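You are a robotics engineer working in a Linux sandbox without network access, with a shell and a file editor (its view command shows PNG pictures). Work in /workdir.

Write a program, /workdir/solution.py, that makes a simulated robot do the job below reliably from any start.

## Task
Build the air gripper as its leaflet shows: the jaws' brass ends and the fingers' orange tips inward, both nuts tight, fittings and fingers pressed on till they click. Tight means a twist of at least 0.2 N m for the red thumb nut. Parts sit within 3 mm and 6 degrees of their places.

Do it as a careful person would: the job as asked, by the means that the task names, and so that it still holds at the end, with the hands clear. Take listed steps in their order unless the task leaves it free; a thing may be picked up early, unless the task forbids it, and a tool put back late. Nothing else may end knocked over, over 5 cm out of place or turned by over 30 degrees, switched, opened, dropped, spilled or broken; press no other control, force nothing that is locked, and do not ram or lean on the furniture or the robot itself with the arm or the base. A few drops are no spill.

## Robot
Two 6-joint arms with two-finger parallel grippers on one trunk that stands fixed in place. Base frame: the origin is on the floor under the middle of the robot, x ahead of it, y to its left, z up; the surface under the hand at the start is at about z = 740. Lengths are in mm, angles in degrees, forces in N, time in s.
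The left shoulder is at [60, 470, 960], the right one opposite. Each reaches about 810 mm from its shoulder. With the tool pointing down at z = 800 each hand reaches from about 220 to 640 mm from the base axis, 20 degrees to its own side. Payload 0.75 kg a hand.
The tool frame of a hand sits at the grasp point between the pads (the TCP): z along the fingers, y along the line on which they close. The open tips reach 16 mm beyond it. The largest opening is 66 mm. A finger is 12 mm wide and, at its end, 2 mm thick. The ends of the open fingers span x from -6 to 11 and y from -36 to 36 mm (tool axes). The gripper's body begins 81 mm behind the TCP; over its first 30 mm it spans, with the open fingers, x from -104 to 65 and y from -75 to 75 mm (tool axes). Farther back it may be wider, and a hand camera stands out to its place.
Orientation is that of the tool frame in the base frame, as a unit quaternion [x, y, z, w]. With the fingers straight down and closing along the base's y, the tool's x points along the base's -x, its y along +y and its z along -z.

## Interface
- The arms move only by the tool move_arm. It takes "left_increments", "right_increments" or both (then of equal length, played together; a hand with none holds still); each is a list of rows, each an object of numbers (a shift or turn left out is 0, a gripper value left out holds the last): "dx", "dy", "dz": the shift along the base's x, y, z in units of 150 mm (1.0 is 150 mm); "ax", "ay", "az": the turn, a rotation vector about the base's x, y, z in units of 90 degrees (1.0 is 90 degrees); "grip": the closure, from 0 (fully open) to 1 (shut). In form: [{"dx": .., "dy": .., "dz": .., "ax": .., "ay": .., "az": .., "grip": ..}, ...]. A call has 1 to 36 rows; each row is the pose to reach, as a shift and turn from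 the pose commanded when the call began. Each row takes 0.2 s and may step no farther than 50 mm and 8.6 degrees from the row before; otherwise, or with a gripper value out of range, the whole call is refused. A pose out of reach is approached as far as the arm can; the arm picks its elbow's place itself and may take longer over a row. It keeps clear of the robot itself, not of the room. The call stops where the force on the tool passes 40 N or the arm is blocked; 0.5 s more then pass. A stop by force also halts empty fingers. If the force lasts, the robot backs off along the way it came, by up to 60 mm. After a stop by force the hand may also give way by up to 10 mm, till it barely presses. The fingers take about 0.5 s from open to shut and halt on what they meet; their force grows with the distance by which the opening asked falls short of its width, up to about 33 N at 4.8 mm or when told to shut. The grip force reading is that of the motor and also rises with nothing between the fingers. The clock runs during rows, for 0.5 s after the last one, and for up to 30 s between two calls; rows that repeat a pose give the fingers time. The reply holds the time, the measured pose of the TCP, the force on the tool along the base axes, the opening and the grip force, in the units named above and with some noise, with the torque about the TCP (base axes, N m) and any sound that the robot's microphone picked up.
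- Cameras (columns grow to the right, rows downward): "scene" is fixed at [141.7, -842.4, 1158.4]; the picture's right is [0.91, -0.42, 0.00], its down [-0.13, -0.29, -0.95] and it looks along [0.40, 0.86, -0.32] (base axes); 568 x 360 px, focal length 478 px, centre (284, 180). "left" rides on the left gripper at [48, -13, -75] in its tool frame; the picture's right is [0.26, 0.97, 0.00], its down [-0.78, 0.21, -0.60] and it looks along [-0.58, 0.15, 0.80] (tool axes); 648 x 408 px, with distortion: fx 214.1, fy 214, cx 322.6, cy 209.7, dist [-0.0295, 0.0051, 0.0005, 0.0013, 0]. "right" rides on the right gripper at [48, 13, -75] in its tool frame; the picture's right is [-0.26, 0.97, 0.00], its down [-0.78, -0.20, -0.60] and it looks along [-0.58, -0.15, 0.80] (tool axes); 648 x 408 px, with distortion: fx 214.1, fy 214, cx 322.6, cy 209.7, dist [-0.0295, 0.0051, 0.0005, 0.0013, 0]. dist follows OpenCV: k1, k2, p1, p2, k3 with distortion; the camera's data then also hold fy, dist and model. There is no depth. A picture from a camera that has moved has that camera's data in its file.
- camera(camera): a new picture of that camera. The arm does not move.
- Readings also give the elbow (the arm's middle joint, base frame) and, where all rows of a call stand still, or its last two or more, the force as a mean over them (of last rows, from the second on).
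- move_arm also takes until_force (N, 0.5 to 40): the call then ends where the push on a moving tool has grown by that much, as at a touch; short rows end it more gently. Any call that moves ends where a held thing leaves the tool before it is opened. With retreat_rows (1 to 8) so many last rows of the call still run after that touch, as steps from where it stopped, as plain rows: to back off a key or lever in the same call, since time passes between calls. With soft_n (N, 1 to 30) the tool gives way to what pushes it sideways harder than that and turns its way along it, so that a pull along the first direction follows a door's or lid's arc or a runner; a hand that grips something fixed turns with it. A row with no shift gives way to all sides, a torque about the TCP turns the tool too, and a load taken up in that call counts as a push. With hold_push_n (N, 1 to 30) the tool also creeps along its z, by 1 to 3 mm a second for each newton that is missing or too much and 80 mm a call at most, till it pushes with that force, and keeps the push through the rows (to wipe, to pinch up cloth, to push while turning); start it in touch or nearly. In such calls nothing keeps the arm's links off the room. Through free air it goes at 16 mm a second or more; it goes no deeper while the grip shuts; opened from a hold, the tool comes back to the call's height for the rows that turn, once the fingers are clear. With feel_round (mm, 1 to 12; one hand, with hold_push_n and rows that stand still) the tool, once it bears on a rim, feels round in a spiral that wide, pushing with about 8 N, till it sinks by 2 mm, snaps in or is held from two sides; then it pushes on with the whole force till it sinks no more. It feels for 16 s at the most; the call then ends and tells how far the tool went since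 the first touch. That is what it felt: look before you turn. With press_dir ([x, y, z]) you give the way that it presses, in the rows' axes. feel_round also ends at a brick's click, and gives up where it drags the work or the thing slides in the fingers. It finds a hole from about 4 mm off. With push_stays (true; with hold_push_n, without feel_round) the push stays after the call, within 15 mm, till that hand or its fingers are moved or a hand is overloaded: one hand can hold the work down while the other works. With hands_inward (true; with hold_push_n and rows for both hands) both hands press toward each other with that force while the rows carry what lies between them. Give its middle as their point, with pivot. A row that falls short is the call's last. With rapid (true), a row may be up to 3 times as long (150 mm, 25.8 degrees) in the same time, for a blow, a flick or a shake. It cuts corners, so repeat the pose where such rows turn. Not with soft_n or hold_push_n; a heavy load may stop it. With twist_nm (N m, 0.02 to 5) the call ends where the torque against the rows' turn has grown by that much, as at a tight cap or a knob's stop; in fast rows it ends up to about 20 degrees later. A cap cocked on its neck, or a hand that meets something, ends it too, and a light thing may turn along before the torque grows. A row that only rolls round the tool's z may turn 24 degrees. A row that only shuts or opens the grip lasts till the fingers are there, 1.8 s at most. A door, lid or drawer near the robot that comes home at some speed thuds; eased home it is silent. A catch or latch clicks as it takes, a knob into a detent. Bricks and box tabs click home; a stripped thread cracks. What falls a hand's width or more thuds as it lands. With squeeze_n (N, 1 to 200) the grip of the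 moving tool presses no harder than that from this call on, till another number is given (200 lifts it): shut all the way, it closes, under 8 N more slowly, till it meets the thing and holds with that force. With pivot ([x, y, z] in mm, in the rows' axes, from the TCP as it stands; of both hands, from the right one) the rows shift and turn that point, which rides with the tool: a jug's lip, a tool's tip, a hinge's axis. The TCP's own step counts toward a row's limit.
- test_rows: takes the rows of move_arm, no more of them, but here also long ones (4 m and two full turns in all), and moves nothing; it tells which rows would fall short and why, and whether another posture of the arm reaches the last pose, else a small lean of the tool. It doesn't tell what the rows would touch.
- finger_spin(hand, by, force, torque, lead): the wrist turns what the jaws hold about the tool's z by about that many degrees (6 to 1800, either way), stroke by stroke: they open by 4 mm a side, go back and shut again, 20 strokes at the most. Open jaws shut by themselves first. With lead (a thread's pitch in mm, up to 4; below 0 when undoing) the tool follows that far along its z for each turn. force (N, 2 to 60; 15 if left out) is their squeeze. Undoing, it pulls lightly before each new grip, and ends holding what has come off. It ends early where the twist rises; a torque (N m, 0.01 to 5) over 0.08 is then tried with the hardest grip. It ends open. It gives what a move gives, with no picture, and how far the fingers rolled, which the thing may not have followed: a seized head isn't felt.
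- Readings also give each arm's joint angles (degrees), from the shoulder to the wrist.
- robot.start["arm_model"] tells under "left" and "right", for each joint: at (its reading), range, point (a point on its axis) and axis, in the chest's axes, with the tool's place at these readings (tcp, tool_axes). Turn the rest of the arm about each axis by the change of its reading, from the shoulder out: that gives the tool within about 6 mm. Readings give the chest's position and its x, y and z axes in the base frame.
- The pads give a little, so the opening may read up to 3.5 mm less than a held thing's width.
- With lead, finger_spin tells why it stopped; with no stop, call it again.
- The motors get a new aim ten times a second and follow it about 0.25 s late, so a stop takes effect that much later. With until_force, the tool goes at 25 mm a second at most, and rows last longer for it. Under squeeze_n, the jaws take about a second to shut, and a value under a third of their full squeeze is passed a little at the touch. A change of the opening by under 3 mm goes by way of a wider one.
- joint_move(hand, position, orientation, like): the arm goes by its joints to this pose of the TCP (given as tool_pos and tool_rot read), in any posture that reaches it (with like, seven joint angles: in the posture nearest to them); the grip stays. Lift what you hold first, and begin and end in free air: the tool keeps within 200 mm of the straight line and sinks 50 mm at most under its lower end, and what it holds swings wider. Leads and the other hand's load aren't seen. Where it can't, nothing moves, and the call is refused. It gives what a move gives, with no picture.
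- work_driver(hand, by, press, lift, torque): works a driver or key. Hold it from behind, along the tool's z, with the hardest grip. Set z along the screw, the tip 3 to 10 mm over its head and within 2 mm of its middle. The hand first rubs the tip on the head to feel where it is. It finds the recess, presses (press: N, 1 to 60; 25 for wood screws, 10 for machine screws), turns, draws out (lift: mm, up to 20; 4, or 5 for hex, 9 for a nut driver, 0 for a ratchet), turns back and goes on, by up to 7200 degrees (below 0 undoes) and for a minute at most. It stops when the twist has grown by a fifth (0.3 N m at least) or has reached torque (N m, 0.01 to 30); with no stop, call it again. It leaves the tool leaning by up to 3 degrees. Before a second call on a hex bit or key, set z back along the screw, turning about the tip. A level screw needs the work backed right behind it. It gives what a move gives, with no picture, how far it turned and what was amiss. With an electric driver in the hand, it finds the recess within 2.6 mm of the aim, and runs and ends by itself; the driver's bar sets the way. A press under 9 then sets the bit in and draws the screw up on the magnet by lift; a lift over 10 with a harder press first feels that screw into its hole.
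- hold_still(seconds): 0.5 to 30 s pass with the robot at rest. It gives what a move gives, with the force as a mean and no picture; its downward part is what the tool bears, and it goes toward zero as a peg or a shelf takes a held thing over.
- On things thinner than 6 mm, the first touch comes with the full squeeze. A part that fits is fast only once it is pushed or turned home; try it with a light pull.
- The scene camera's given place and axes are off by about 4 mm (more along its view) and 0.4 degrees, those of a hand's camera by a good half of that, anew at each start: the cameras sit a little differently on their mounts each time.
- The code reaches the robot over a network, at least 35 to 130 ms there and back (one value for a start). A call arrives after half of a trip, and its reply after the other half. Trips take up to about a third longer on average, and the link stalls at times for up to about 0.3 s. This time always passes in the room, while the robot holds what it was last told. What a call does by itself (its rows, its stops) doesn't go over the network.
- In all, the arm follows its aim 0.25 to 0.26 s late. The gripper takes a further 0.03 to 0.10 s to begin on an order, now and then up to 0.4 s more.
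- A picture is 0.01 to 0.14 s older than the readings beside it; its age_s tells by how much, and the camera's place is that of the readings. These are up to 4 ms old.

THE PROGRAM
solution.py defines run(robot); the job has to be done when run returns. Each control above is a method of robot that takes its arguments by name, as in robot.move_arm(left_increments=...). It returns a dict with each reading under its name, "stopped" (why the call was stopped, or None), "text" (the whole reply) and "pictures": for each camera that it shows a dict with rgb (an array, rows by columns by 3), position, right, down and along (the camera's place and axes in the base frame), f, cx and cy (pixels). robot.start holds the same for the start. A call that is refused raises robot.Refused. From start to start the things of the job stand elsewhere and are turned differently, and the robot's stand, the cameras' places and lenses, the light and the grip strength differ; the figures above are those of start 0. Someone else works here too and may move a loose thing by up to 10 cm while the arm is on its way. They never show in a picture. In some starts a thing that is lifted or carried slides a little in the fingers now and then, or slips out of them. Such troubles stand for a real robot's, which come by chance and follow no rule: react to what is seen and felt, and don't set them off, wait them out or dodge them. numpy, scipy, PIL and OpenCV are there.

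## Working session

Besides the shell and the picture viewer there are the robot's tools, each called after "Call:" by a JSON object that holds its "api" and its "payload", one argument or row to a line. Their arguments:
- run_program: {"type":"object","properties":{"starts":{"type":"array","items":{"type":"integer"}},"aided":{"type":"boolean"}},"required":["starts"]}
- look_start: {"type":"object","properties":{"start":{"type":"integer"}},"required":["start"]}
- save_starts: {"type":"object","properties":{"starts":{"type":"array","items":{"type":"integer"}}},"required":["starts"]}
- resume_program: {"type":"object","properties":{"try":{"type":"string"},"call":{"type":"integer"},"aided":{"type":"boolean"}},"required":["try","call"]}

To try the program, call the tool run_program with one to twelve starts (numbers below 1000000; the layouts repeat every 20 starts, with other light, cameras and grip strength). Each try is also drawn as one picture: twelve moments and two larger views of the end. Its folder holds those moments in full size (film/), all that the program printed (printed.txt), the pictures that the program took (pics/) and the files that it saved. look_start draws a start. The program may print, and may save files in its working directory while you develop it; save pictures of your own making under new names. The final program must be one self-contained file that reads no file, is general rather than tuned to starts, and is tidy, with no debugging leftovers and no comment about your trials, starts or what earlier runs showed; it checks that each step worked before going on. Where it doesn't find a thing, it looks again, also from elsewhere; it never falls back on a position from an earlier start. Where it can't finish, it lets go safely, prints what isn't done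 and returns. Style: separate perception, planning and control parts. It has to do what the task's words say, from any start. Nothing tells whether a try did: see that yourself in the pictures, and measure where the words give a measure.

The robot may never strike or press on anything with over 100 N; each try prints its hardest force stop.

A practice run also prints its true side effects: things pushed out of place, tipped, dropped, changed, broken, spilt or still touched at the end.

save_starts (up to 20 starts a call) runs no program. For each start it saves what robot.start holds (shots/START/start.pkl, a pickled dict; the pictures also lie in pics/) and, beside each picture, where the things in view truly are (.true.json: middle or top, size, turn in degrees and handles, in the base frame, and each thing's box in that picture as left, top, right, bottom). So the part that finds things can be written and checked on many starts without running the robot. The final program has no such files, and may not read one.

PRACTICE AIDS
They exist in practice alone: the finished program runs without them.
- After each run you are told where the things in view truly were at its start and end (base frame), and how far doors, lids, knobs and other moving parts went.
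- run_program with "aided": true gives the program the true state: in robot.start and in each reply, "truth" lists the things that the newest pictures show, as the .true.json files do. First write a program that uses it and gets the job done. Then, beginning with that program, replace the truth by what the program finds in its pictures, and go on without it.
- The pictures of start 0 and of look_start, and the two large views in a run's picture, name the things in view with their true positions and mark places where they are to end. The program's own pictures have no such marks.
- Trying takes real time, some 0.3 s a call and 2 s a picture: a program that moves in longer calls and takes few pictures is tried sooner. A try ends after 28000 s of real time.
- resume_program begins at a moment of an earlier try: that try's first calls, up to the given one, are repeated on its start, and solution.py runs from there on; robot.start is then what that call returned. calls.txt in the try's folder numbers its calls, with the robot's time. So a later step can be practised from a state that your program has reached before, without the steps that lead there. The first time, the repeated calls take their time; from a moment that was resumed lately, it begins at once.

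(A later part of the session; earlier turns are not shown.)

```bash
cd /workdir; ls; ls runs | tail -20; wc -l src/*; cat build.sh; cat exs.py
```

```text
build.sh
cams3.pkl
dev.py
devtail.py
dims1.py
ed.py
ex.py
ex1.py
ex2.py
ex_base.py
exb.py
exd.py
exs.py
fd.py
fd1.py
fd2.py
lg.py
mont.py
nt.sh
nt2.sh
old
pics
runs
shots
solution.py
src
st3.py
start0
t1.py
t10.py
t11.py
t12.py
t13.py
t14.py
t15.py
t16.py
t17.py
t18.py
t19.py
t2.py
t20.py
t21.py
t22.py
t23.py
t24.py
t25.py
t26.py
t27.py
t28.py
t29.py
t3.py
t30.py
t31.py
t32.py
t33.py
t34.py
t35.py
t35b.py
t36.py
t37.py
t38.py
t39.py
t4.py
t40.py
t41.py
t5.py
t6.py
t7.py
t8.py
t9.py
v
vw.py
vw2.py
021_start219
021_start220
022_start203
022_start204
022_start216
022_start219
022_start221
022_start224
022_start227
022_start229
022_start233
022_start235
022_start236
022_start239
023_start301
023_start304
023_start307
023_start309
023_start312
023_start316
   178 src/a_geometry.py
   134 src/b_shapes.py
   185 src/c_models.py
   248 src/d_vision.py
   135 src/e_filter.py
   391 src/f_world.py
   417 src/g_planning.py
   137 src/h_control.py
   452 src/i_job.py
  2277 total
#!/bin/bash
# usage: build.sh experiment.py [run call]   |   build.sh final
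cd /workdir
if [ "$1" = final ]; then cat src/*.py | grep -v '# dev$' > solution.py; else
{ cat src/*.py devtail.py; if [ -n "$2" ]; then echo "RESUME=('$2',$3)"; else echo "RESUME=None"; fi; cat $1; } > solution.py; fi
python3 -c "import ast;ast.parse(open('solution.py').read())" && wc -l solution.py
def _experiment(job, plan):
    rng = np.random.default_rng(int(abs(job.robot.start['right_tool_pos'][0]) * 10)); dropped = set(); fresh = [False]
    pick, go = job.pick, job.go
    def picking(plan):
        pick(plan); fresh[0] = rng.random() < (0.08 if plan.thing in dropped else 0.85)
    def going(arm, goal, opening=None):
        thing = job.world.held_by(arm.hand)
        if thing and fresh[0]:
            fresh[0] = False; dropped.add(thing)
            tools = way(arm.hand.linkage, job.planner.room(floor=TRAVEL_FLOOR), job.hulls(arm), arm.hand.true_for(arm.aim), goal)
            aims = [arm.hand.read_for(tool) for tool in tools]; k = int(rng.integers(0, 4))
            if k: arm.play(aims[:k])
            note('DROP', thing.kind.name, thing.pose[:3, 3])
            arm.play(aims[k:k + 1] + aims[k:k + 6], min(arm.hand.width + 10, 66)); arm.settle()
            arm.set_opening(0)
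            raise Setback('dropped on purpose')
        go(arm, goal, opening)
    job.pick, job.go, job.tighten = picking, going, lambda seat: True
    job.survey()
    for seat in job.seats:
        if seat.name == 'finger' and not seat.base.part: continue
        try:
            job.clear_surroundings(); job.fill(seat)
        except Unfinished as trouble:
            note('NOT FINISHED', repr(trouble)); print('NOT FINISHED', trouble)
            if seat.name == 'guide': break
    job.withdraw()
```

```bash
cd /workdir; cat src/a_geometry.py src/b_shapes.py src/c_models.py
```

```text
"""Builds the air gripper of the leaflet with two arms, guided by the hand cameras.

The file has four parts: geometry, perception, planning and control.
Lengths are in mm, angles in degrees unless they are called radians, poses are 4 x 4 matrices.
"""
import contextlib
import functools
import itertools
import re

import cv2
import numpy as np
from scipy import ndimage
from scipy.spatial import ConvexHull, cKDTree
from scipy.spatial.transform import Rotation

# ======================================================================================
# Geometry
# ======================================================================================

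UP = np.array([0.0, 0.0, 1.0])
TABLE_Z = 740.0


def unit(v):
    v = np.asarray(v, float)
    return v / np.maximum(np.linalg.norm(v, axis=-1, keepdims=True), 1e-12)


def turn(vector):
    """Rotation matrix of a rotation vector in degrees."""
    return cv2.Rodrigues(np.radians(np.asarray(vector, float)))[0]


def turn_vector(matrix):
    return Rotation.from_matrix(matrix[:3, :3]).as_rotvec(degrees=True)


def pose(position=(0, 0, 0), rotation=None):
    result = np.eye(4)
    result[:3, 3] = position
    if rotation is not None:
        result[:3, :3] = rotation
    return result


def upright(x, y, z, yaw=0.0):
    return pose((x, y, z), turn((0, 0, yaw)))


def inverse(frame):
    return pose(-frame[:3, :3].T @ frame[:3, 3], frame[:3, :3].T)


def apply(frame, points):
    return np.asarray(points, float) @ frame[:3, :3].T + frame[:3, 3]


def nudged(frame, step):
    """The pose shifted by step[:3] and turned about its own origin by step[3:], in outer axes."""
    return pose(frame[:3, 3] + step[:3], turn(step[3:]) @ frame[:3, :3])


def gap(goal, frame):
    """The step that nudges frame onto goal."""
    return np.r_[goal[:3, 3] - frame[:3, 3], turn_vector(goal[:3, :3] @ frame[:3, :3].T)]


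def raised(frame, height):
    return pose(frame[:3, 3] + height * UP, frame[:3, :3])


def heading(vector):
    return float(np.degrees(np.arctan2(vector[1], vector[0])))


def yaw_of(frame):
    return heading(frame[:3, 0])


def tilt_of(frame):
    return float(np.degrees(np.arccos(np.clip(frame[2, 2], -1, 1))))


def lies(frame):
    """Whether a thing at this pose has fallen over."""
    return tilt_of(frame) > 30


def spun(angle):
    return upright(0, 0, 0, angle)


def levelled(frame, rest):
    """The resting pose, slid and swivelled on its level to where the frame is."""
    swivel = turn_vector(frame[:3, :3] @ rest[:3, :3].T)[2]
    return pose((*frame[:2, 3], rest[2, 3]), turn((0, 0, swivel)) @ rest[:3, :3])


def apart(first, second):
    """The level distance between two poses."""
    return float(np.linalg.norm(first[:2, 3] - second[:2, 3]))


def cross_matrix(v):
    """Matrices that form the cross product with each of the vectors."""
    x, y, z = np.moveaxis(np.asarray(v, float), -1, 0)
    o = np.zeros_like(x)
    return np.stack([np.stack(row, -1) for row in ((o, -z, y), (z, o, -x), (-y, x, o))], -2)


def carry_over(lever):
    """How a step about one origin shows as a step about another, at the lever from it."""
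    matrix = np.eye(6)
    matrix[:3, 3:] = -np.radians(cross_matrix(lever))
    return matrix


def both_turned(rotation):
    return np.kron(np.eye(2), rotation)


def about(point, vector):
    """The motion that turns things about a point."""
    rotation = turn(vector)
    return pose(point - rotation @ point, rotation)


def angle_about(axis, start, end):
    return float(np.degrees(np.arctan2(np.cross(start, end) @ axis, start @ end - (start @ axis) * (end @ axis))))


class Linkage:
    """The six joints of an arm in its elbow-up posture, worked out from the pose of the tool."""

    def __init__(self, start, side):
        model = start["arm_model"][side]
        chest = pose(start["chest position"], np.transpose(start["chest axes"]))
        _, self.shoulder, _, elbow, _, wrist, _ = apply(chest, model["point"])
        self.upper_arm = np.linalg.norm(elbow - self.shoulder)
        self.forearm = np.linalg.norm(wrist - elbow)
        self.hand = np.linalg.norm(apply(chest, model["tcp"]) - wrist)

    def wrist(self, tool):
        return tool[:3, 3] - self.hand * tool[:3, 2]

    def slack(self, tool):
        """How much farther the arm could stretch."""
        return self.upper_arm + self.forearm - np.linalg.norm(self.wrist(tool) - self.shoulder)

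    def elbow(self, tool):
        line = unit(self.wrist(tool) - self.shoulder)
        span = self.upper_arm + self.forearm - max(self.slack(tool), 1.0)
        along = (span ** 2 + self.upper_arm ** 2 - self.forearm ** 2) / (2 * span)
        return self.shoulder + along * line + np.sqrt(max(self.upper_arm ** 2 - along ** 2, 0)) * unit(UP - line[2] * line)

    def joints(self, tool):
        """A point on each joint's axis and the axes, from the shoulder out."""
        elbow, wrist = self.elbow(tool), self.wrist(tool)
        hinge, forearm = unit(np.cross(UP, wrist - self.shoulder)), unit(wrist - elbow)
        points = np.array([self.shoulder, self.shoulder, elbow, wrist, wrist, wrist])
        return points, np.array([UP, hinge, hinge, forearm, unit(np.cross(forearm, tool[:3, 2])), tool[:3, 2]])

    def wrist_angles(self, tool):
        """Forearm roll, wrist pitch and wrist roll."""
        _, (_, _, hinge, forearm, pitch, roll) = self.joints(tool)
        return angle_about(forearm, hinge, pitch), angle_about(pitch, forearm, roll), angle_about(roll, pitch, tool[:3, 1])

    def slopes(self, tool):
        """The tool's step for one degree of each joint, as columns."""
        points, axes = self.joints(tool)
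        return np.c_[np.radians(np.cross(axes, tool[:3, 3] - points)), axes].T

    def bent(self, tool, angles):
        """The tool's pose after each joint has turned on by its angle."""
        for point, axis, angle in reversed(list(zip(*self.joints(tool), angles))):
            tool = about(point, axis * angle) @ tool
        return tool


# ======================================================================================
# Perception: shapes
# ======================================================================================

STUFFS = ("any", "mat", "grey", "black", "steel", "bright", "blue", "red", "orange", "gold", "dim")
EDGE_SPACING = 2.0


def rectangle(x0, x1, y0, y1):
    return np.array([(x0, y0), (x1, y0), (x1, y1), (x0, y1)], float)


def circle(radius, x=0.0, y=0.0, corners=24):
    angles = np.arange(corners) * 2 * np.pi / corners
    radius = radius * 2 / (1 + np.cos(np.pi / corners))
    return np.c_[x + radius * np.cos(angles), y + radius * np.sin(angles)]


def at_height(outline, z):
    return np.c_[outline, np.full(len(outline), float(z))]


class Shape:
    """A rigid thing made of convex solids and flat markings, with sample points on its edges.

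    An edge sample has two faces, each with a normal, a direction into the face and a stuff.
    """

    def __init__(self):
        self.solids = []
        self.rows = []
        self.table = None

    def add_edge(self, start, end, first, second, smooth=False):
        """first and second are (normal, a point inside the face, stuff)."""
        length = np.linalg.norm(end - start)
        count = max(1, int(round(length / EDGE_SPACING)))
        tangent = (end - start) / length
        faces = []
        for normal, inside, stuff in (first, second):
            inward = inside - start
            faces += [*normal, *unit(inward - (inward @ tangent) * tangent), STUFFS.index(stuff)]
        for k in range(count):
            point = start + (k + 0.5) / count * (end - start)
            self.rows.append([*point, *tangent, length / count, smooth, *faces])
        self.table = None

    def solid(self, lower, upper, side, top=None, edges=("upper", "side", "lower"), rounded=False):
        """The convex solid between two anticlockwise outlines in space. A rounded top shows only as an outline."""
        count = len(lower)
        caps = {"lower": (-UP, lower.mean(0), side), "upper": (UP, upper.mean(0), top or side)}
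        walls = []
        for k in range(count):
            quad = np.array([lower[k], lower[(k + 1) % count], upper[(k + 1) % count], upper[k]])
            walls.append((unit(np.cross(quad[2] - quad[0], quad[3] - quad[1])), quad.mean(0), side))
        for k in range(count):
            for name, outline in (("lower", lower), ("upper", upper)):
                if name in edges:
                    self.add_edge(outline[k], outline[(k + 1) % count], caps[name], walls[k], rounded and name == "upper")
            if "side" in edges:
                self.add_edge(lower[k], upper[k], walls[k - 1], walls[k], smooth=count > 8)
        planes = np.array([[*normal, normal @ point] for normal, point, _ in [*walls, *caps.values()]])
        self.solids.append((planes, np.r_[lower, upper]))
        return self

    def prism(self, outline, z0, z1, side, top=None, **options):
        return self.solid(at_height(outline, z0), at_height(outline, z1), side, top, **options)

    def mark(self, outline, z, inside, outside):
        """The rim of a hole or a patch on a face that looks up."""
        points = at_height(outline, z)
        middle = points.mean(0)
        for start, end in zip(points, np.roll(points, -1, 0)):
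            self.add_edge(start, end, (UP, middle, inside), (UP, start + end - middle, outside))
        return self

    def include(self, other, place, edges=True):
        """Adds another shape at a pose; without edges it only hides what is behind it."""
        rotation = place[:3, :3]
        for planes, corners in other.solids:
            normals = planes[:, :3] @ rotation.T
            self.solids.append((np.c_[normals, planes[:, 3] + normals @ place[:3, 3]], apply(place, corners)))
        if edges:
            rows = np.array(other.rows)
            for first in (0, 3, 8, 11, 15, 18):
                rows[:, first:first + 3] = rows[:, first:first + 3] @ rotation.T
            rows[:, :3] += place[:3, 3]
            self.rows += rows.tolist()
            self.table = None
        return self

    def corners(self):
        return np.concatenate([corners for _, corners in self.solids])

    def hides(self, points, eye):
        """Which of the points lie behind a solid when seen from the eye."""
        rays = eye - points
        starts = points + 0.25 * unit(rays)
        hidden = np.zeros(len(points), bool)
        for planes, _ in self.solids:
            outside = starts @ planes[:, :3].T - planes[:, 3] + 0.03
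            slope = rays @ planes[:, :3].T
            with np.errstate(divide="ignore", invalid="ignore"):
                crossing = -outside / slope
            enter = np.where(slope < 0, crossing, 0).max(1).clip(0)
            leave = np.where(slope >= 0, crossing, 1).min(1)
            hidden |= enter < leave
        return hidden

    def facing(self, eye):
        """Edge samples that show from the eye: index, direction into the near face and the two stuffs.

        The second stuff is negative where it is the background, which should differ from the first.
        """
        if self.table is None:
            self.table = np.array(self.rows)
        table = self.table
        rays = unit(eye - table[:, :3])
        first, second = (rays * table[:, 8:11]).sum(1), (rays * table[:, 15:18]).sum(1)
        smooth = table[:, 7] > 0
        shown = np.where(smooth, first * second < 0, np.maximum(first, second) > 0.08)
        index = np.flatnonzero(shown)
        index = index[~self.hides(table[index, :3], eye)]
        swap = (second > first)[index]
        near = np.where(swap[:, None], table[index, 15:22], table[index, 8:15])
        far = np.where(swap, table[index, 14], table[index, 21])
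        outline = np.minimum(first, second)[index] < 0.08
        across = unit(np.cross(table[index, 3:6], rays[index]))
        inward = np.where(smooth[index, None], -table[index, 8:11] - table[index, 15:18], near[:, 3:6])
        sign = (across * inward).sum(1)
        stuff = near[:, 6].astype(int)
        return index, across * np.sign(sign)[:, None], stuff, np.where(outline, -stuff, far).astype(int)


# ======================================================================================
# Perception: the robot's fingers and the things of the job
# ======================================================================================

OPEN_WIDTH = 66.0
TIP_Z = 16.0
PAD_X = 2.7
FINGER_BLADE = np.array([(7.9, 0, 16), (-1.8, 0, 16), (7.9, 2, 16), (-1.8, 2, 16), (-20.6, 5.2, -35.8),
                         (-20.6, 25, -35.8), (19.4, 27, -40.8), (20.5, 5, -43.5), (-20, 6, -64)])
FINGER_KNUCKLE = np.array([(x, y, z) for x, z in ((20, -41), (26, -46), (28.5, -53), (29, -67), (-20, -64))
                           for y in (5, 29)])


def both_fingers(points, width):
    """Points of one finger, given from its pad outward, on both fingers in the tool's frame."""
    return [(np.asarray(points, float) + (0, width / 2, 0)) * (1, side, 1) for side in (1, -1)]


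def finger_outline(width):
    """The edges of the fingertips that stand out against the table."""
    shape = Shape()
    corners = [(7.2, 0, 16), (-1.8, 0, 16), (-20.6, 5.2, -35.8), (7.9, 2, 16), (19.4, 27, -40.8), (5, 6, -15)]
    for side, (front, back, heel, crest, knee, inside) in zip((1, -1), both_fingers(corners, width)):
        inward = np.array([0.0, -side, 0.0])
        for start, end, first, last, normal in ((front, back, 0.1, 0.9, inward), (back, heel, 0.04, 1.0, inward),
                                                (crest, knee, 0.03, 0.6, unit((1, 0, 0.2)))):
            shape.add_edge(start + first * (end - start), start + last * (end - start),
                           (normal, inside, "black"), (-normal, inside, "black"))
    return shape


def turned_piece(shape, radius, z0, z1, side, top=None, top_radius=None, at=(0, 0), **options):
    """Adds a round solid, conical if it has another radius at its top."""
    lower, upper = circle(radius, *at), circle(top_radius or radius, *at)
    return shape.solid(at_height(lower, z0), at_height(upper, z1), side, top, **options)


# Places on the body. Its frame lies on the table under the bore, with y along the row of studs.
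PORTS = [(-43.0, side * 25.0, 42.0) for side in (-1, 1)]
SENSOR_HOLES = [(0.0, side * 82.0, 46.0) for side in (-1, 1)]
STUD_Y, STUD_TOP = 54.0, 88.0
BLOCK_TOP = 58.0
GUIDE_HEIGHT, COVER_HEIGHT = 16.0, 5.0
BOARD_TOP, REST_TOP = 16.0, 12.0


def body_shape():
    shape = Shape().prism(rectangle(-59.7, 59.7, -84.7, 84.7), 0, 10, "steel", "bright", edges=("upper",))
    shape.prism(rectangle(-23.85, 23.85, -65.85, 65.85), 22, BLOCK_TOP, "black", "dim")
    shape.prism(rectangle(-55.7, -23.85, -43.85, 43.85), 22, 42, "black", "dim")
    shape.mark(circle(14.9), BLOCK_TOP, "bright", "dim")
    for side, port, hole in zip((-1, 1), PORTS, SENSOR_HOLES):
        shape.prism(rectangle(-10.85, 10.85, *sorted((side * 65.85, side * 91.8))), 22, 46, "black", "dim")
        for x, y, z in (port, hole):
            shape.mark(circle(5.85, x, y), z, "bright", "dim")
        stud = (0, side * STUD_Y)
        turned_piece(shape, 3.9, BLOCK_TOP, STUD_TOP - 2, "steel", at=stud, edges=("side",))
        turned_piece(shape, 3.9, STUD_TOP - 2, STUD_TOP, "steel", "bright", 3.0, at=stud, edges=("upper",))
    return shape


def slotted_plate(height, slot, side, top, slot_inside):
    """The guide or the cover: the frame around the slot hides things, the slot doesn't."""
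    shape = Shape().prism(rectangle(-24, 24, -66, 66), 0, height, side, top)
    shape.solids.clear()
    x, y = slot
    for bar in ((-24, -x, -66, 66), (x, 24, -66, 66), (-x, x, y, 66), (-x, x, -66, -y)):
        shape.prism(rectangle(*bar), 0, height, side, edges=())
    shape.mark(rectangle(-x, x, -y, y), height, slot_inside, top)
    for end in (-1, 1):
        shape.mark(circle(4.5, 0, end * STUD_Y), height, "any", top)
    return shape


def board_shape():
    return Shape().prism(rectangle(-89.9, 89.9, -79.9, 79.9), 0, BOARD_TOP, "steel", "grey", edges=("upper",))


def leaflet_shape():
    """The lower part of the leaning card, with room at its sides. Its frame lies under the front edge."""
    lower, upper = rectangle(0, 3, -218, 218), rectangle(140, 143, -218, 218)
    shape = Shape().solid(at_height(lower, 0), at_height(upper, 200), "bright", edges=())
    left, right, rise = np.array([0, 210.0, 0]), np.array([0, -210.0, 0]), np.array([70.0, 0, 100])
    face = (unit((-1, 0, 0.7)), rise, "bright")
    shape.add_edge(left, right, face, (UP, -rise * (1, 0, 0), "mat"))
    for corner in (left, right):
        shape.add_edge(corner, corner + rise, face, (-face[0], rise, "bright"))
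    return shape


def jaw_shape():
    """Its frame lies under the post, with y toward the brass end."""
    shape = Shape().prism(rectangle(-8, 8, -10.05, 9.9), 0, 11, "steel", "bright")
    shape.prism(rectangle(-7.85, 7.85, 9.9, 16), 0, 11, "gold")
    return shape.prism(rectangle(-5.9, 5.9, -5.9, 5.9), 11, 30.6, "steel", "bright", edges=("side", "upper"))


def finger_shape():
    """Its frame lies under the socket, with y toward the orange tip."""
    shape = Shape().prism(rectangle(-9.3, 9.3, -9.35, 9.35), 0, 51.6, "black")
    return shape.prism(rectangle(-9.5, 9.5, 9.35, 20.7), 36, 51.8, "orange")


def nut_shape():
    shape = turned_piece(Shape(), 7.3, 0, 16.2, "red")
    return turned_piece(shape, 12.6, 16.2, 26.8, "red").mark(circle(4.4), 26.8, "any", "red")


def piston_shape():
    shape = turned_piece(Shape(), 12.7, 0, 7.8, "black", edges=())
    turned_piece(shape, 12.95, 7.8, 10.7, "bright", rounded=True)
    turned_piece(shape, 5.85, 10.7, 29.5, "gold", edges=("side", "lower"))
    return turned_piece(shape, 5.85, 29.5, 34.7, "gold", top_radius=3.45, edges=("side", "upper"))


def sensor_shape():
    shape = turned_piece(Shape(), 4.0, 0, 24.5, "steel", edges=("side", "lower"))
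    return turned_piece(shape, 6.5, 24.5, 43.4, "gold")


def fitting_shape():
    shape = turned_piece(Shape(), 4.0, 0, 11, "steel", edges=("side", "lower"))
    turned_piece(shape, 6.8, 11, 28.5, "steel", edges=("side",))
    return turned_piece(shape, 7.05, 28.5, 31.8, "blue").mark(circle(3.0), 31.8, "any", "blue")


class Kind:
    """A sort of thing.

    keys are patches by which it is noticed: stuff, place on the thing and size. turns are the turns
    about its own z that leave it as it was; a round thing has all of them. falls are the tilts, about x
    and y, at which it can lie when it has fallen over.
    """

    def __init__(self, name, shape, keys, turns=(0,), falls=(), fixed=False, levels=(0.0,)):
        self.name, self.shape, self.keys, self.fixed, self.levels = name, shape, keys, fixed, levels
        self.round = turns is None
        self.turns = tuple(range(-180, 180, 15)) if self.round else turns
        self.corners = shape.corners()
        low, high = self.corners.min(0), self.corners.max(0)
        self.middle, self.radius = (low + high) / 2, np.linalg.norm(high - low) / 2
        self.rests = [self.resting(turn((x, y, 0))) for x, y in ((0, 0), *falls)]

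    def resting(self, rotation):
        """Its pose, so turned, on the level z = 0 with its middle over the origin."""
        return pose((*-(rotation @ self.middle)[:2], -(self.corners @ rotation[2]).min()), rotation)

    def least_support(self, place):
        """The share of its edges that must show. A lying fitting is nearly all bare steel, which mirrors the mat."""
        return 0.21 if self.name == "fitting" and lies(place) else 0.3

    def least_merit(self, place):
        """What it takes to be believed when found anew. Much else has the guide's straight, grey edges."""
        return self.least_support(place) + (0.14 if self.name == "guide" else 0.04)

    def play(self, place, shift, swivel, axes=np.eye(3)):
        """The covariance of its pose where it rests; lying, it can also rock."""
        if lies(place):
            return spread_matrix((shift, shift, 1.0, 2.5, 2.5, swivel), axes)
        return spread_matrix((shift, shift, 0.2, 0.05, 0.05, 0.0 if self.round else swivel), axes)


KINDS = {kind.name: kind for kind in (
    Kind("body", body_shape(), [("black", (0, 0, BLOCK_TOP), (48, 132))], fixed=True),
    Kind("board", board_shape(), [("grey", (0, 0, BOARD_TOP), (180, 160))], turns=(0, 180)),
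    Kind("leaflet", leaflet_shape(), []),
    Kind("rest", Shape().prism(rectangle(-30, 30, -50, 50), 0, REST_TOP / 2, "steel", edges=()), []),
    Kind("guide", slotted_plate(GUIDE_HEIGHT, (8.47, 34.45), "steel", "grey", "steel"),
         [("grey", (0, 0, GUIDE_HEIGHT), (48, 132))], turns=(0, 180)),
    Kind("cover", slotted_plate(COVER_HEIGHT, (6.6, 32.0), "blue", "blue", "any"),
         [("blue", (0, 0, COVER_HEIGHT), (48, 132))], turns=(0, 180), levels=(REST_TOP, 0.0)),
    Kind("finger", finger_shape(), [("orange", (0, 15, 46), (14, 14))],
         falls=((0, 90), (0, -90), (90, 0), (-72.5, 0), (0, 180))),
    Kind("nut", nut_shape(), [("red", (0, 0, 22), (24, 24))], turns=None, falls=((0, 72), (0, 90), (0, 180))),
    Kind("sensor", sensor_shape(), [("gold", (0, 0, 36), (14, 14))], turns=None, falls=((0, 87), (0, 180))),
    Kind("fitting", fitting_shape(), [("blue", (0, 0, 31), (12, 12))], turns=None, falls=((0, 90), (0, 180))),
    Kind("piston", piston_shape(), [("gold", (0, 0, 24), (14, 14))], turns=None, falls=((0, 111), (0, 90))),
    Kind("jaw", jaw_shape(), [("gold", (0, 13, 7), (10, 10)), ("grey", (0, 0, 28), (12, 12))],
         falls=((0, 93), (0, -93), (96, 0), (-90, 0), (-117, 0))),
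)}
PAIRS = ("fitting", "sensor", "jaw", "nut", "finger")
NESTS = {"fitting": [(-60, 0, 5), (0, 0, 5)], "nut": [(-60, -55, 16), (0, -55, 16)],
         "sensor": [(-60, 55, 4), (0, 55, 4)], "piston": [(60, 0, 16)]}
```

```bash
cd /workdir; cat src/d_vision.py src/e_filter.py
```

```text
# ======================================================================================
# Perception: pictures and fitting
# ======================================================================================

MAT_COLOUR = np.array([100.0, 130.0, 105.0])


def soft(value, threshold, width):
    """A soft step from 0 to 1 where the value passes the threshold."""
    return np.clip(0.5 + (value - threshold) / (2 * width), 0, 1)


def sample(image, pixels, interpolation=cv2.INTER_LINEAR):
    flat = np.ascontiguousarray(pixels, np.float32).reshape(-1, pixels.shape[-2], 2)
    values = cv2.remap(image, flat, None, interpolation, borderMode=cv2.BORDER_REPLICATE)
    return values.reshape(pixels.shape[:-1] + image.shape[2:])


def told_pose(shot):
    return pose(shot["position"], Rotation.from_matrix(np.c_[shot["right"], shot["down"], shot["along"]]).as_matrix())


class Picture:
    """A picture with its lens, its colours balanced on the green mat and sorted into stuffs."""

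    def __init__(self, shot):
        self.focal = np.array([shot["f"], shot.get("fy", shot["f"])], float)
        self.centre = np.array([shot["cx"], shot["cy"]], float) - 0.5
        self.distortion = np.array(shot.get("dist", np.zeros(5)), float)
        self.rgb = self.balanced(np.asarray(shot["rgb"], np.float32))
        self.size = np.array(self.rgb.shape[1::-1])
        self.free = np.ones(self.rgb.shape[:2], np.uint8)
        self.stuffs = self.sorted_colours()
        self.slopes = {}

    @staticmethod
    def balanced(rgb):
        logs = np.log(cv2.blur(rgb, (5, 5))[::3, ::3].reshape(-1, 3) + 4)
        colour = np.c_[logs[:, 0] - logs[:, 1], logs[:, 2] - logs[:, 1]]
        green = (colour.sum(1) < -0.24) & (np.abs(colour[:, 0] - colour[:, 1]) < 0.55) & (logs[:, 1] > 3.9)
        if green.sum() < 100:
            return rgb
        green &= np.abs(colour - np.median(colour[green], 0)).max(1) < 0.1
        return rgb * (MAT_COLOUR / (np.exp(np.median(logs[green], 0)) - 4)).astype(np.float32)

    def sorted_colours(self):
        logs = np.log(cv2.GaussianBlur(self.rgb, (0, 0), 0.6) + 6)
        redness, warmth = logs[..., 0] - logs[..., 1], logs[..., 0] - logs[..., 2]
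        light = logs.mean(2) - np.log(MAT_COLOUR + 6).mean()
        plain = soft(-np.abs(warmth), -0.5, 0.15) * soft(-redness, -0.35, 0.1)
        maps = {
            "any": np.ones_like(light),
            "mat": plain * soft(-redness, 0.13, 0.05),
            "grey": plain * soft(redness, -0.13, 0.05) * soft(light, -0.75, 0.2),
            "black": plain * soft(-light, 0.3, 0.2) * np.maximum(soft(redness, -0.17, 0.05), soft(-light, 0.9, 0.2)),
            "steel": plain,
            "bright": plain * soft(redness, -0.15, 0.06) * soft(light, -0.45, 0.25),
            "blue": soft(-warmth, 0.5, 0.15),
            "red": soft(redness, 0.6, 0.15) * soft(redness - 0.62 * warmth, 0.0, 0.1),
            "orange": soft(warmth, 0.8, 0.2) * soft(redness - 0.22 * warmth, 0, 0.08) * soft(0.6 * warmth - redness, 0, 0.1),
            "gold": soft(warmth, 0.55, 0.2) * soft(0.29 * warmth - redness, 0, 0.08),
            "dim": soft(-light, 0.1, 0.4),
        }
        return np.stack([maps[name] for name in STUFFS]).astype(np.float32)

    def stuff(self, name):
        return self.stuffs[STUFFS.index(name)] * self.free

    def project(self, points):
        """Pixels of points in the camera's frame."""
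        flat = points[..., :2] / np.maximum(points[..., 2:], 1.0)
        k1, k2, p1, p2, _ = self.distortion
        x, y = flat[..., 0], flat[..., 1]
        r2 = np.minimum(x * x + y * y, 5.0)
        grow = 1 + k1 * r2 + k2 * r2 * r2
        bent = np.stack([x * grow + 2 * p1 * x * y + p2 * (r2 + 2 * x * x),
                         y * grow + p1 * (r2 + 2 * y * y) + 2 * p2 * x * y], -1)
        return bent * self.focal + self.centre

    def pixel_slopes(self, points):
        """How the pixels move with the points, (n, 2, 3)."""
        base = self.project(points)
        return np.stack([(self.project(points + 0.01 * axis) - base) / 0.01 for axis in np.eye(3)], -1)

    def cover(self, hulls, margin):
        """Marks the convex hulls of point sets in the camera's frame as not to be looked at."""
        for points in hulls:
            hull = cv2.convexHull(np.round(self.project(points)).astype(np.int32))
            cv2.fillConvexPoly(self.free, hull, 0)
            cv2.polylines(self.free, [hull], True, 0, 2 * margin)

    def is_free(self, pixels):
        inside = ((pixels > 3) & (pixels < self.size - 4)).all(-1)
        spots = np.clip(np.round(pixels).astype(int), 0, self.size - 1)
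        return inside & (self.free[spots[..., 1], spots[..., 0]] > 0)

    def likeness(self, stuffs, pixels):
        """How well the pixels (m, n, 2) look like the n stuffs; a negative stuff means any other."""
        spots = np.clip(np.round(pixels).astype(int), 0, self.size - 1)
        value = self.stuffs[np.abs(stuffs), spots[..., 1], spots[..., 0]]
        telling = ~np.isin(-stuffs, (STUFFS.index("steel"), STUFFS.index("dim")))
        return np.where(stuffs >= 0, 0.1 + 0.9 * value, 1 - 0.7 * value * telling)

    def sides_agree(self, edges, pixels, offsets):
        inner, outer = (np.max([self.likeness(stuffs, pixels + sign * offset * edges.normal) for offset in offsets], 0)
                        for sign, stuffs in ((-1, edges.inner), (1, edges.outer)))
        return inner * outer

    def edge_strength(self, edges, pixels, blur):
        """Coarse evidence, from 0 to 1, for the edges at the pixels (m, n, 2)."""
        if blur not in self.slopes:
            smooth = cv2.GaussianBlur(self.rgb, (0, 0), blur)
            scale = blur / (smooth.mean(2, keepdims=True) + 30)
            dy, dx = (np.gradient(smooth, axis=axis) * scale for axis in (0, 1))
            self.slopes[blur] = np.dstack([(dx * dx).sum(2), 2 * (dx * dy).sum(2), (dy * dy).sum(2)])
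        nx, ny = edges.normal[..., 0], edges.normal[..., 1]
        slope = np.sqrt((sample(self.slopes[blur], pixels) * np.stack([nx * nx, nx * ny, ny * ny], -1)).sum(-1).clip(0))
        return slope / (slope + 0.12) * self.sides_agree(edges, pixels, [1.8 + 0.45 * blur])

    def edge_peaks(self, edges, reach):
        """Offsets along each edge's normal, within reach, at which there is an edge, and their scores."""
        steps = np.arange(-reach - 1.5, reach + 1.51, 0.5)
        lines = edges.pixel + steps[:, None, None] * edges.normal
        along = edges.normal[:, ::-1] * (1, -1)
        profile = sum(sample(self.rgb, lines + shift * along, cv2.INTER_CUBIC) for shift in (-0.8, 0, 0.8)) / 3
        slope = np.linalg.norm(ndimage.gaussian_filter1d(profile, 1.1, axis=0, order=1), axis=-1) * 2
        before, here, after = slope[1:-3], slope[2:-2], slope[3:-1]
        peak = (here > before) & (here >= after)
        offsets = steps[2:-2, None] + np.where(peak, 0.25 * (before - after) / np.minimum(before + after - 2 * here, -1e-6), 0)
        contrast = here / (profile[2:-2].mean(-1) + 30)
        scores = contrast ** 2 / (contrast ** 2 + 0.07 ** 2) * (0.6 + 0.4 * contrast / (contrast + 0.3))
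        return offsets, scores * peak * self.sides_agree(edges, lines[2:-2], (1.6, 2.8)) * self.is_free(lines[2:-2])


class Edges:
    """The edge samples of a shape that a picture should show, for a pose of the shape in the camera's frame."""

    def __init__(self, picture, shape, seen_at, screens=(), most=700):
        eye = inverse(seen_at)[:3, 3]
        index, inward, inner, outer = shape.facing(eye)
        table = shape.table[index]
        points = apply(seen_at, table[:, :3])
        keep = picture.is_free(picture.project(points)) & (points[:, 2] > 20)
        for other, other_at in screens:
            back = inverse(other_at)
            keep[keep] = ~other.hides(apply(back, points[keep]), back[:3, 3])
        self.share = keep.sum() / max(len(keep), 1)
        keep = np.flatnonzero(keep)
        stride = len(keep) // most + 1
        keep = keep[::stride]
        self.local, self.inner, self.outer = table[keep, :3], inner[keep], outer[keep]
        points = points[keep]
        slopes = picture.pixel_slopes(points) @ seen_at[:3, :3]
        along = np.einsum("nij,nj->ni", slopes, table[keep, 3:6])
        normal = unit(along[:, ::-1] * (1, -1))
        into = (np.einsum("nij,nj->ni", slopes, inward[keep]) * normal).sum(1)
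        self.normal = normal * np.where(into > 0, -1, 1)[:, None]
        self.pixel = picture.project(points)
        self.weight = np.minimum(np.linalg.norm(along, axis=1) * table[keep, 6] * stride / 3, 1)
        crease = (self.outer >= 0) & ((table[keep, 8:11] * table[keep, 15:18]).sum(1) < 0.9)
        self.weight *= np.where(crease, 0.5, 1.0)

    def __len__(self):
        return len(self.local)

    def motion(self, picture, seen_at):
        """How far each edge lies from its first place, along its normal, and how that grows with a step."""
        points = apply(seen_at, self.local)
        slope = np.einsum("ni,nij->nj", self.normal, picture.pixel_slopes(points))
        lever = np.radians(np.cross(points - seen_at[:3, 3], slope))
        return ((picture.project(points) - self.pixel) * self.normal).sum(1), np.c_[slope, lever]


def search(picture, shape, seen_at, covariance, screens=(), most=2000, rounds=5):
    """The score and the pose, among those that the covariance allows, at which the edges are best met.

    Each round searches a finer grid round the best pose of the round before.
    """
    edges = Edges(picture, shape, seen_at, screens, most=220)
    if len(edges) < 6:
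        return 0.0, seen_at
    root = np.linalg.cholesky(covariance + 1e-6 * np.eye(6))
    motion = edges.motion(picture, seen_at)[1] @ root
    values, vectors = np.linalg.eigh(motion.T @ motion / len(edges))
    pixels_per_sigma = np.sqrt(2 * values.clip(1e-9))
    spacing = 1.5
    while np.prod(2 * (2.6 * pixels_per_sigma // spacing) + 1) > most:
        spacing *= 1.15
    counts = 2.6 * pixels_per_sigma // spacing
    grid = np.array(list(itertools.product(*(np.arange(-n, n + 1) for n in counts)))) * spacing / pixels_per_sigma
    grid = grid[(grid ** 2).sum(1) < 10]
    directions = root @ vectors
    steps = grid @ directions.T
    rotations = Rotation.from_rotvec(steps[:, 3:], degrees=True).as_matrix() @ seen_at[:3, :3]
    pixels = picture.project(edges.local @ rotations.transpose(0, 2, 1) + (seen_at[:3, 3] + steps[:, :3])[:, None])
    blur = 1.1 * 1.5 ** min(round(np.log(spacing / 1.5) / np.log(1.5)), 7)
    strength = np.where(picture.is_free(pixels), picture.edge_strength(edges, pixels, blur), 0.12)
    scores = strength @ edges.weight / (edges.weight.sum() + 2) * (1 - 0.012 * (grid ** 2).sum(1))
    best = nudged(seen_at, steps[scores.argmax()])
    if spacing < 2 or rounds == 1:
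        return scores.max(), best
    narrow = directions * np.minimum(0.45 * spacing / pixels_per_sigma, 1)
    return search(picture, shape, best, narrow @ narrow.T, screens, most, rounds - 1)


class Match:
    """A shape's pose in the camera's frame, refined from a start on the picture's edges under a prior.

    support is the share of the expected edges that were found, share is how much of the shape is in view.
    """

    def __init__(self, picture, shape, prior, covariance, start, screens=(), reaches=(3, 2, 1.5), noise=0.8):
        self.pose, self.support, self.expected, self.share = start, 0.0, 0.0, 0.0
        stiffness = np.linalg.inv(covariance + 1e-6 * np.eye(6))
        for reach in reaches:
            edges = Edges(picture, shape, self.pose, screens)
            if len(edges) < 6:
                self.support = 0.0
                return
            offsets, scores = picture.edge_peaks(edges, reach)
            for width in (0.7 * reach, 0.5 * reach, 0.4 * reach):
                moved, rows = edges.motion(picture, self.pose)
                merits = scores * np.exp(-0.5 * ((offsets - moved) / width) ** 2)
                chosen = merits.argmax(0), np.arange(len(edges))
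                weight = merits[chosen] * edges.weight
                self.information = (rows.T * weight) @ rows / noise ** 2
                pull = rows.T @ (weight * (offsets[chosen] - moved)) / noise ** 2
                step = np.linalg.solve(self.information + stiffness, pull + stiffness @ gap(prior, self.pose))
                self.pose = nudged(self.pose, step)
            self.pull = pull - self.information @ step
            self.expected, self.share = edges.weight.sum(), edges.share
            self.support = weight.sum() / (self.expected + 1)
        self.covariance = np.linalg.inv(self.information + stiffness)
        self.floor = self.model_error(picture, apply(self.pose, edges.local), weight + 1e-6)

    def model_error(self, picture, points, weight):
        """The covariance of what blur and the shape's own errors add, however many edges are seen."""
        middle = weight @ points / weight.sum()
        radius = np.sqrt(weight @ ((points - middle) ** 2).sum(1) / weight.sum()) + 1
        distance = np.linalg.norm(middle)
        error = 0.1 + 0.15 * distance / picture.focal[0]
        floor = np.zeros((6, 6))
        floor[:3, :3] = error ** 2 * (np.eye(3) + np.outer(middle, middle) / radius ** 2)
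        floor[3:, 3:] = (0.3 + np.degrees(1.5 * error / radius)) ** 2 * np.eye(3)
        carry = carry_over(self.pose[:3, 3] - middle)
        return carry @ floor @ carry.T


# ======================================================================================
# Perception: one Kalman filter for the errors of the arms and the poses of the things
# ======================================================================================

STATE_SIZE = 150


class Linked:
    """A pose that depends on the filter's state, with the slope of its step against that state."""

    def __init__(self, frame, slope=None):
        self.pose = frame
        self.slope = np.zeros((6, STATE_SIZE)) if slope is None else slope

    def __matmul__(self, other):
        frame = self.pose @ other.pose
        carried = carry_over(frame[:3, 3] - self.pose[:3, 3]) @ self.slope
        return Linked(frame, carried + both_turned(self.pose[:3, :3]) @ other.slope)

    def seen_from(self, viewer):
        carried = carry_over(self.pose[:3, 3] - viewer.pose[:3, 3]) @ viewer.slope
        return Linked(inverse(viewer.pose) @ self.pose, both_turned(viewer.pose[:3, :3].T) @ (self.slope - carried))


def spread_matrix(sigmas, rotation=np.eye(3)):
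    """The covariance of a step whose parts have these sigmas along the axes of the rotation."""
    root = both_turned(rotation) * np.asarray(sigmas, float)
    return root @ root.T


class Unknown:
    """A piece of the filter's state: a pose or a row of numbers."""

    def __init__(self, value, span):
        self.value, self.span = value, span

    def shift(self, step):
        self.value = nudged(self.value, step) if self.value.ndim == 2 else self.value + step

    def linked(self):
        return Linked(self.value, np.eye(STATE_SIZE)[self.span])


class Filter:
    def __init__(self):
        self.covariance = np.zeros((STATE_SIZE, STATE_SIZE))
        self.unknowns = []

    def add(self, value, sigmas):
        first = self.unknowns[-1].span.stop if self.unknowns else 0
        self.unknowns.append(Unknown(value, slice(first, first + len(sigmas))))
        self.loosen(self.unknowns[-1], np.diag(np.square(sigmas)))
        return self.unknowns[-1]

    def loosen(self, unknown, covariance):
        self.covariance[unknown.span, unknown.span] += covariance

    def assign(self, unknown, linked, covariance):
        """Makes a pose of the state equal to a linked pose, give or take the covariance."""
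        unknown.value = linked.pose
        rows = linked.slope @ self.covariance
        own = rows @ linked.slope.T
        self.covariance[unknown.span] = rows
        self.covariance[:, unknown.span] = rows.T
        self.covariance[unknown.span, unknown.span] = own + covariance

    def fade(self, unknown, kept, sigmas):
        """Keeps a share of some numbers and lets the rest of them be new."""
        unknown.value = kept * unknown.value
        self.covariance[unknown.span] *= kept
        self.covariance[:, unknown.span] *= kept
        self.loosen(unknown, (1 - kept ** 2) * np.diag(np.square(sigmas)))

    def spread(self, linked):
        return linked.slope @ self.covariance @ linked.slope.T

    def update(self, linked, information, pull, floor):
        """Takes in a measurement of the linked pose's step, given in information form plus a noise floor."""
        shared = self.covariance @ linked.slope.T
        gain = shared @ np.linalg.inv(np.eye(6) + information @ (linked.slope @ shared + floor))
        change = gain @ pull
        self.covariance -= gain @ information @ shared.T
        self.covariance = (self.covariance + self.covariance.T) / 2
        for unknown in self.unknowns:
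            unknown.shift(change[unknown.span])


class Hand:
    """Where a hand and its camera truly are for a pose that the motors read."""

    DRIFT = (0.7, 0.7, 0.7, 0.25, 0.25, 0.25)

    def __init__(self, start, side, estimator):
        self.side, self.filter = side, estimator
        self.linkage = Linkage(start, side)
        self.read = read_pose(start, side)
        self.width = start[f"{side}_grip_width"]
        self.told_mount = inverse(self.read) @ told_pose(start["pictures"][side])
        self.mount = estimator.add(self.told_mount, (2.5, 2.5, 3.0, 0.25, 0.25, 0.25))
        self.joints = estimator.add(np.zeros(6), (1.0, 1.0, 1.5, 2.0, 2.5, 2.5))
        self.base = estimator.add(np.zeros(3), (2.0, 2.0, 3.0))
        self.drift = estimator.add(np.zeros(6), self.DRIFT)
        self.calibrations = 0

    def move_to(self, read):
        """The error that the joints' offsets don't explain changes with the way travelled."""
        step = gap(read, self.read)
        way = np.linalg.norm(step[:3]) / 300 + np.linalg.norm(step[3:]) / 70
        self.filter.fade(self.drift, np.exp(-way), self.DRIFT)
        self.read = read

    def true_for(self, read):
        return nudged(self.linkage.bent(read, self.joints.value), self.drift.value + np.r_[self.base.value, 0, 0, 0])

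    def read_for(self, true):
        read = true
        for _ in range(4):
            read = nudged(read, gap(true, self.true_for(read)))
        return read

    def tool(self):
        linked = Linked(self.true_for(self.read))
        linked.slope[:, self.joints.span] = self.linkage.slopes(self.read)
        linked.slope[:3, self.base.span] = np.eye(3)
        linked.slope[:, self.drift.span] = np.eye(6)
        return linked

    def camera(self):
        return self.tool() @ self.mount.linked()


def read_pose(reply, side):
    return pose(reply[f"{side}_tool_pos"], Rotation.from_quat(reply[f"{side}_tool_rot"]).as_matrix())
```

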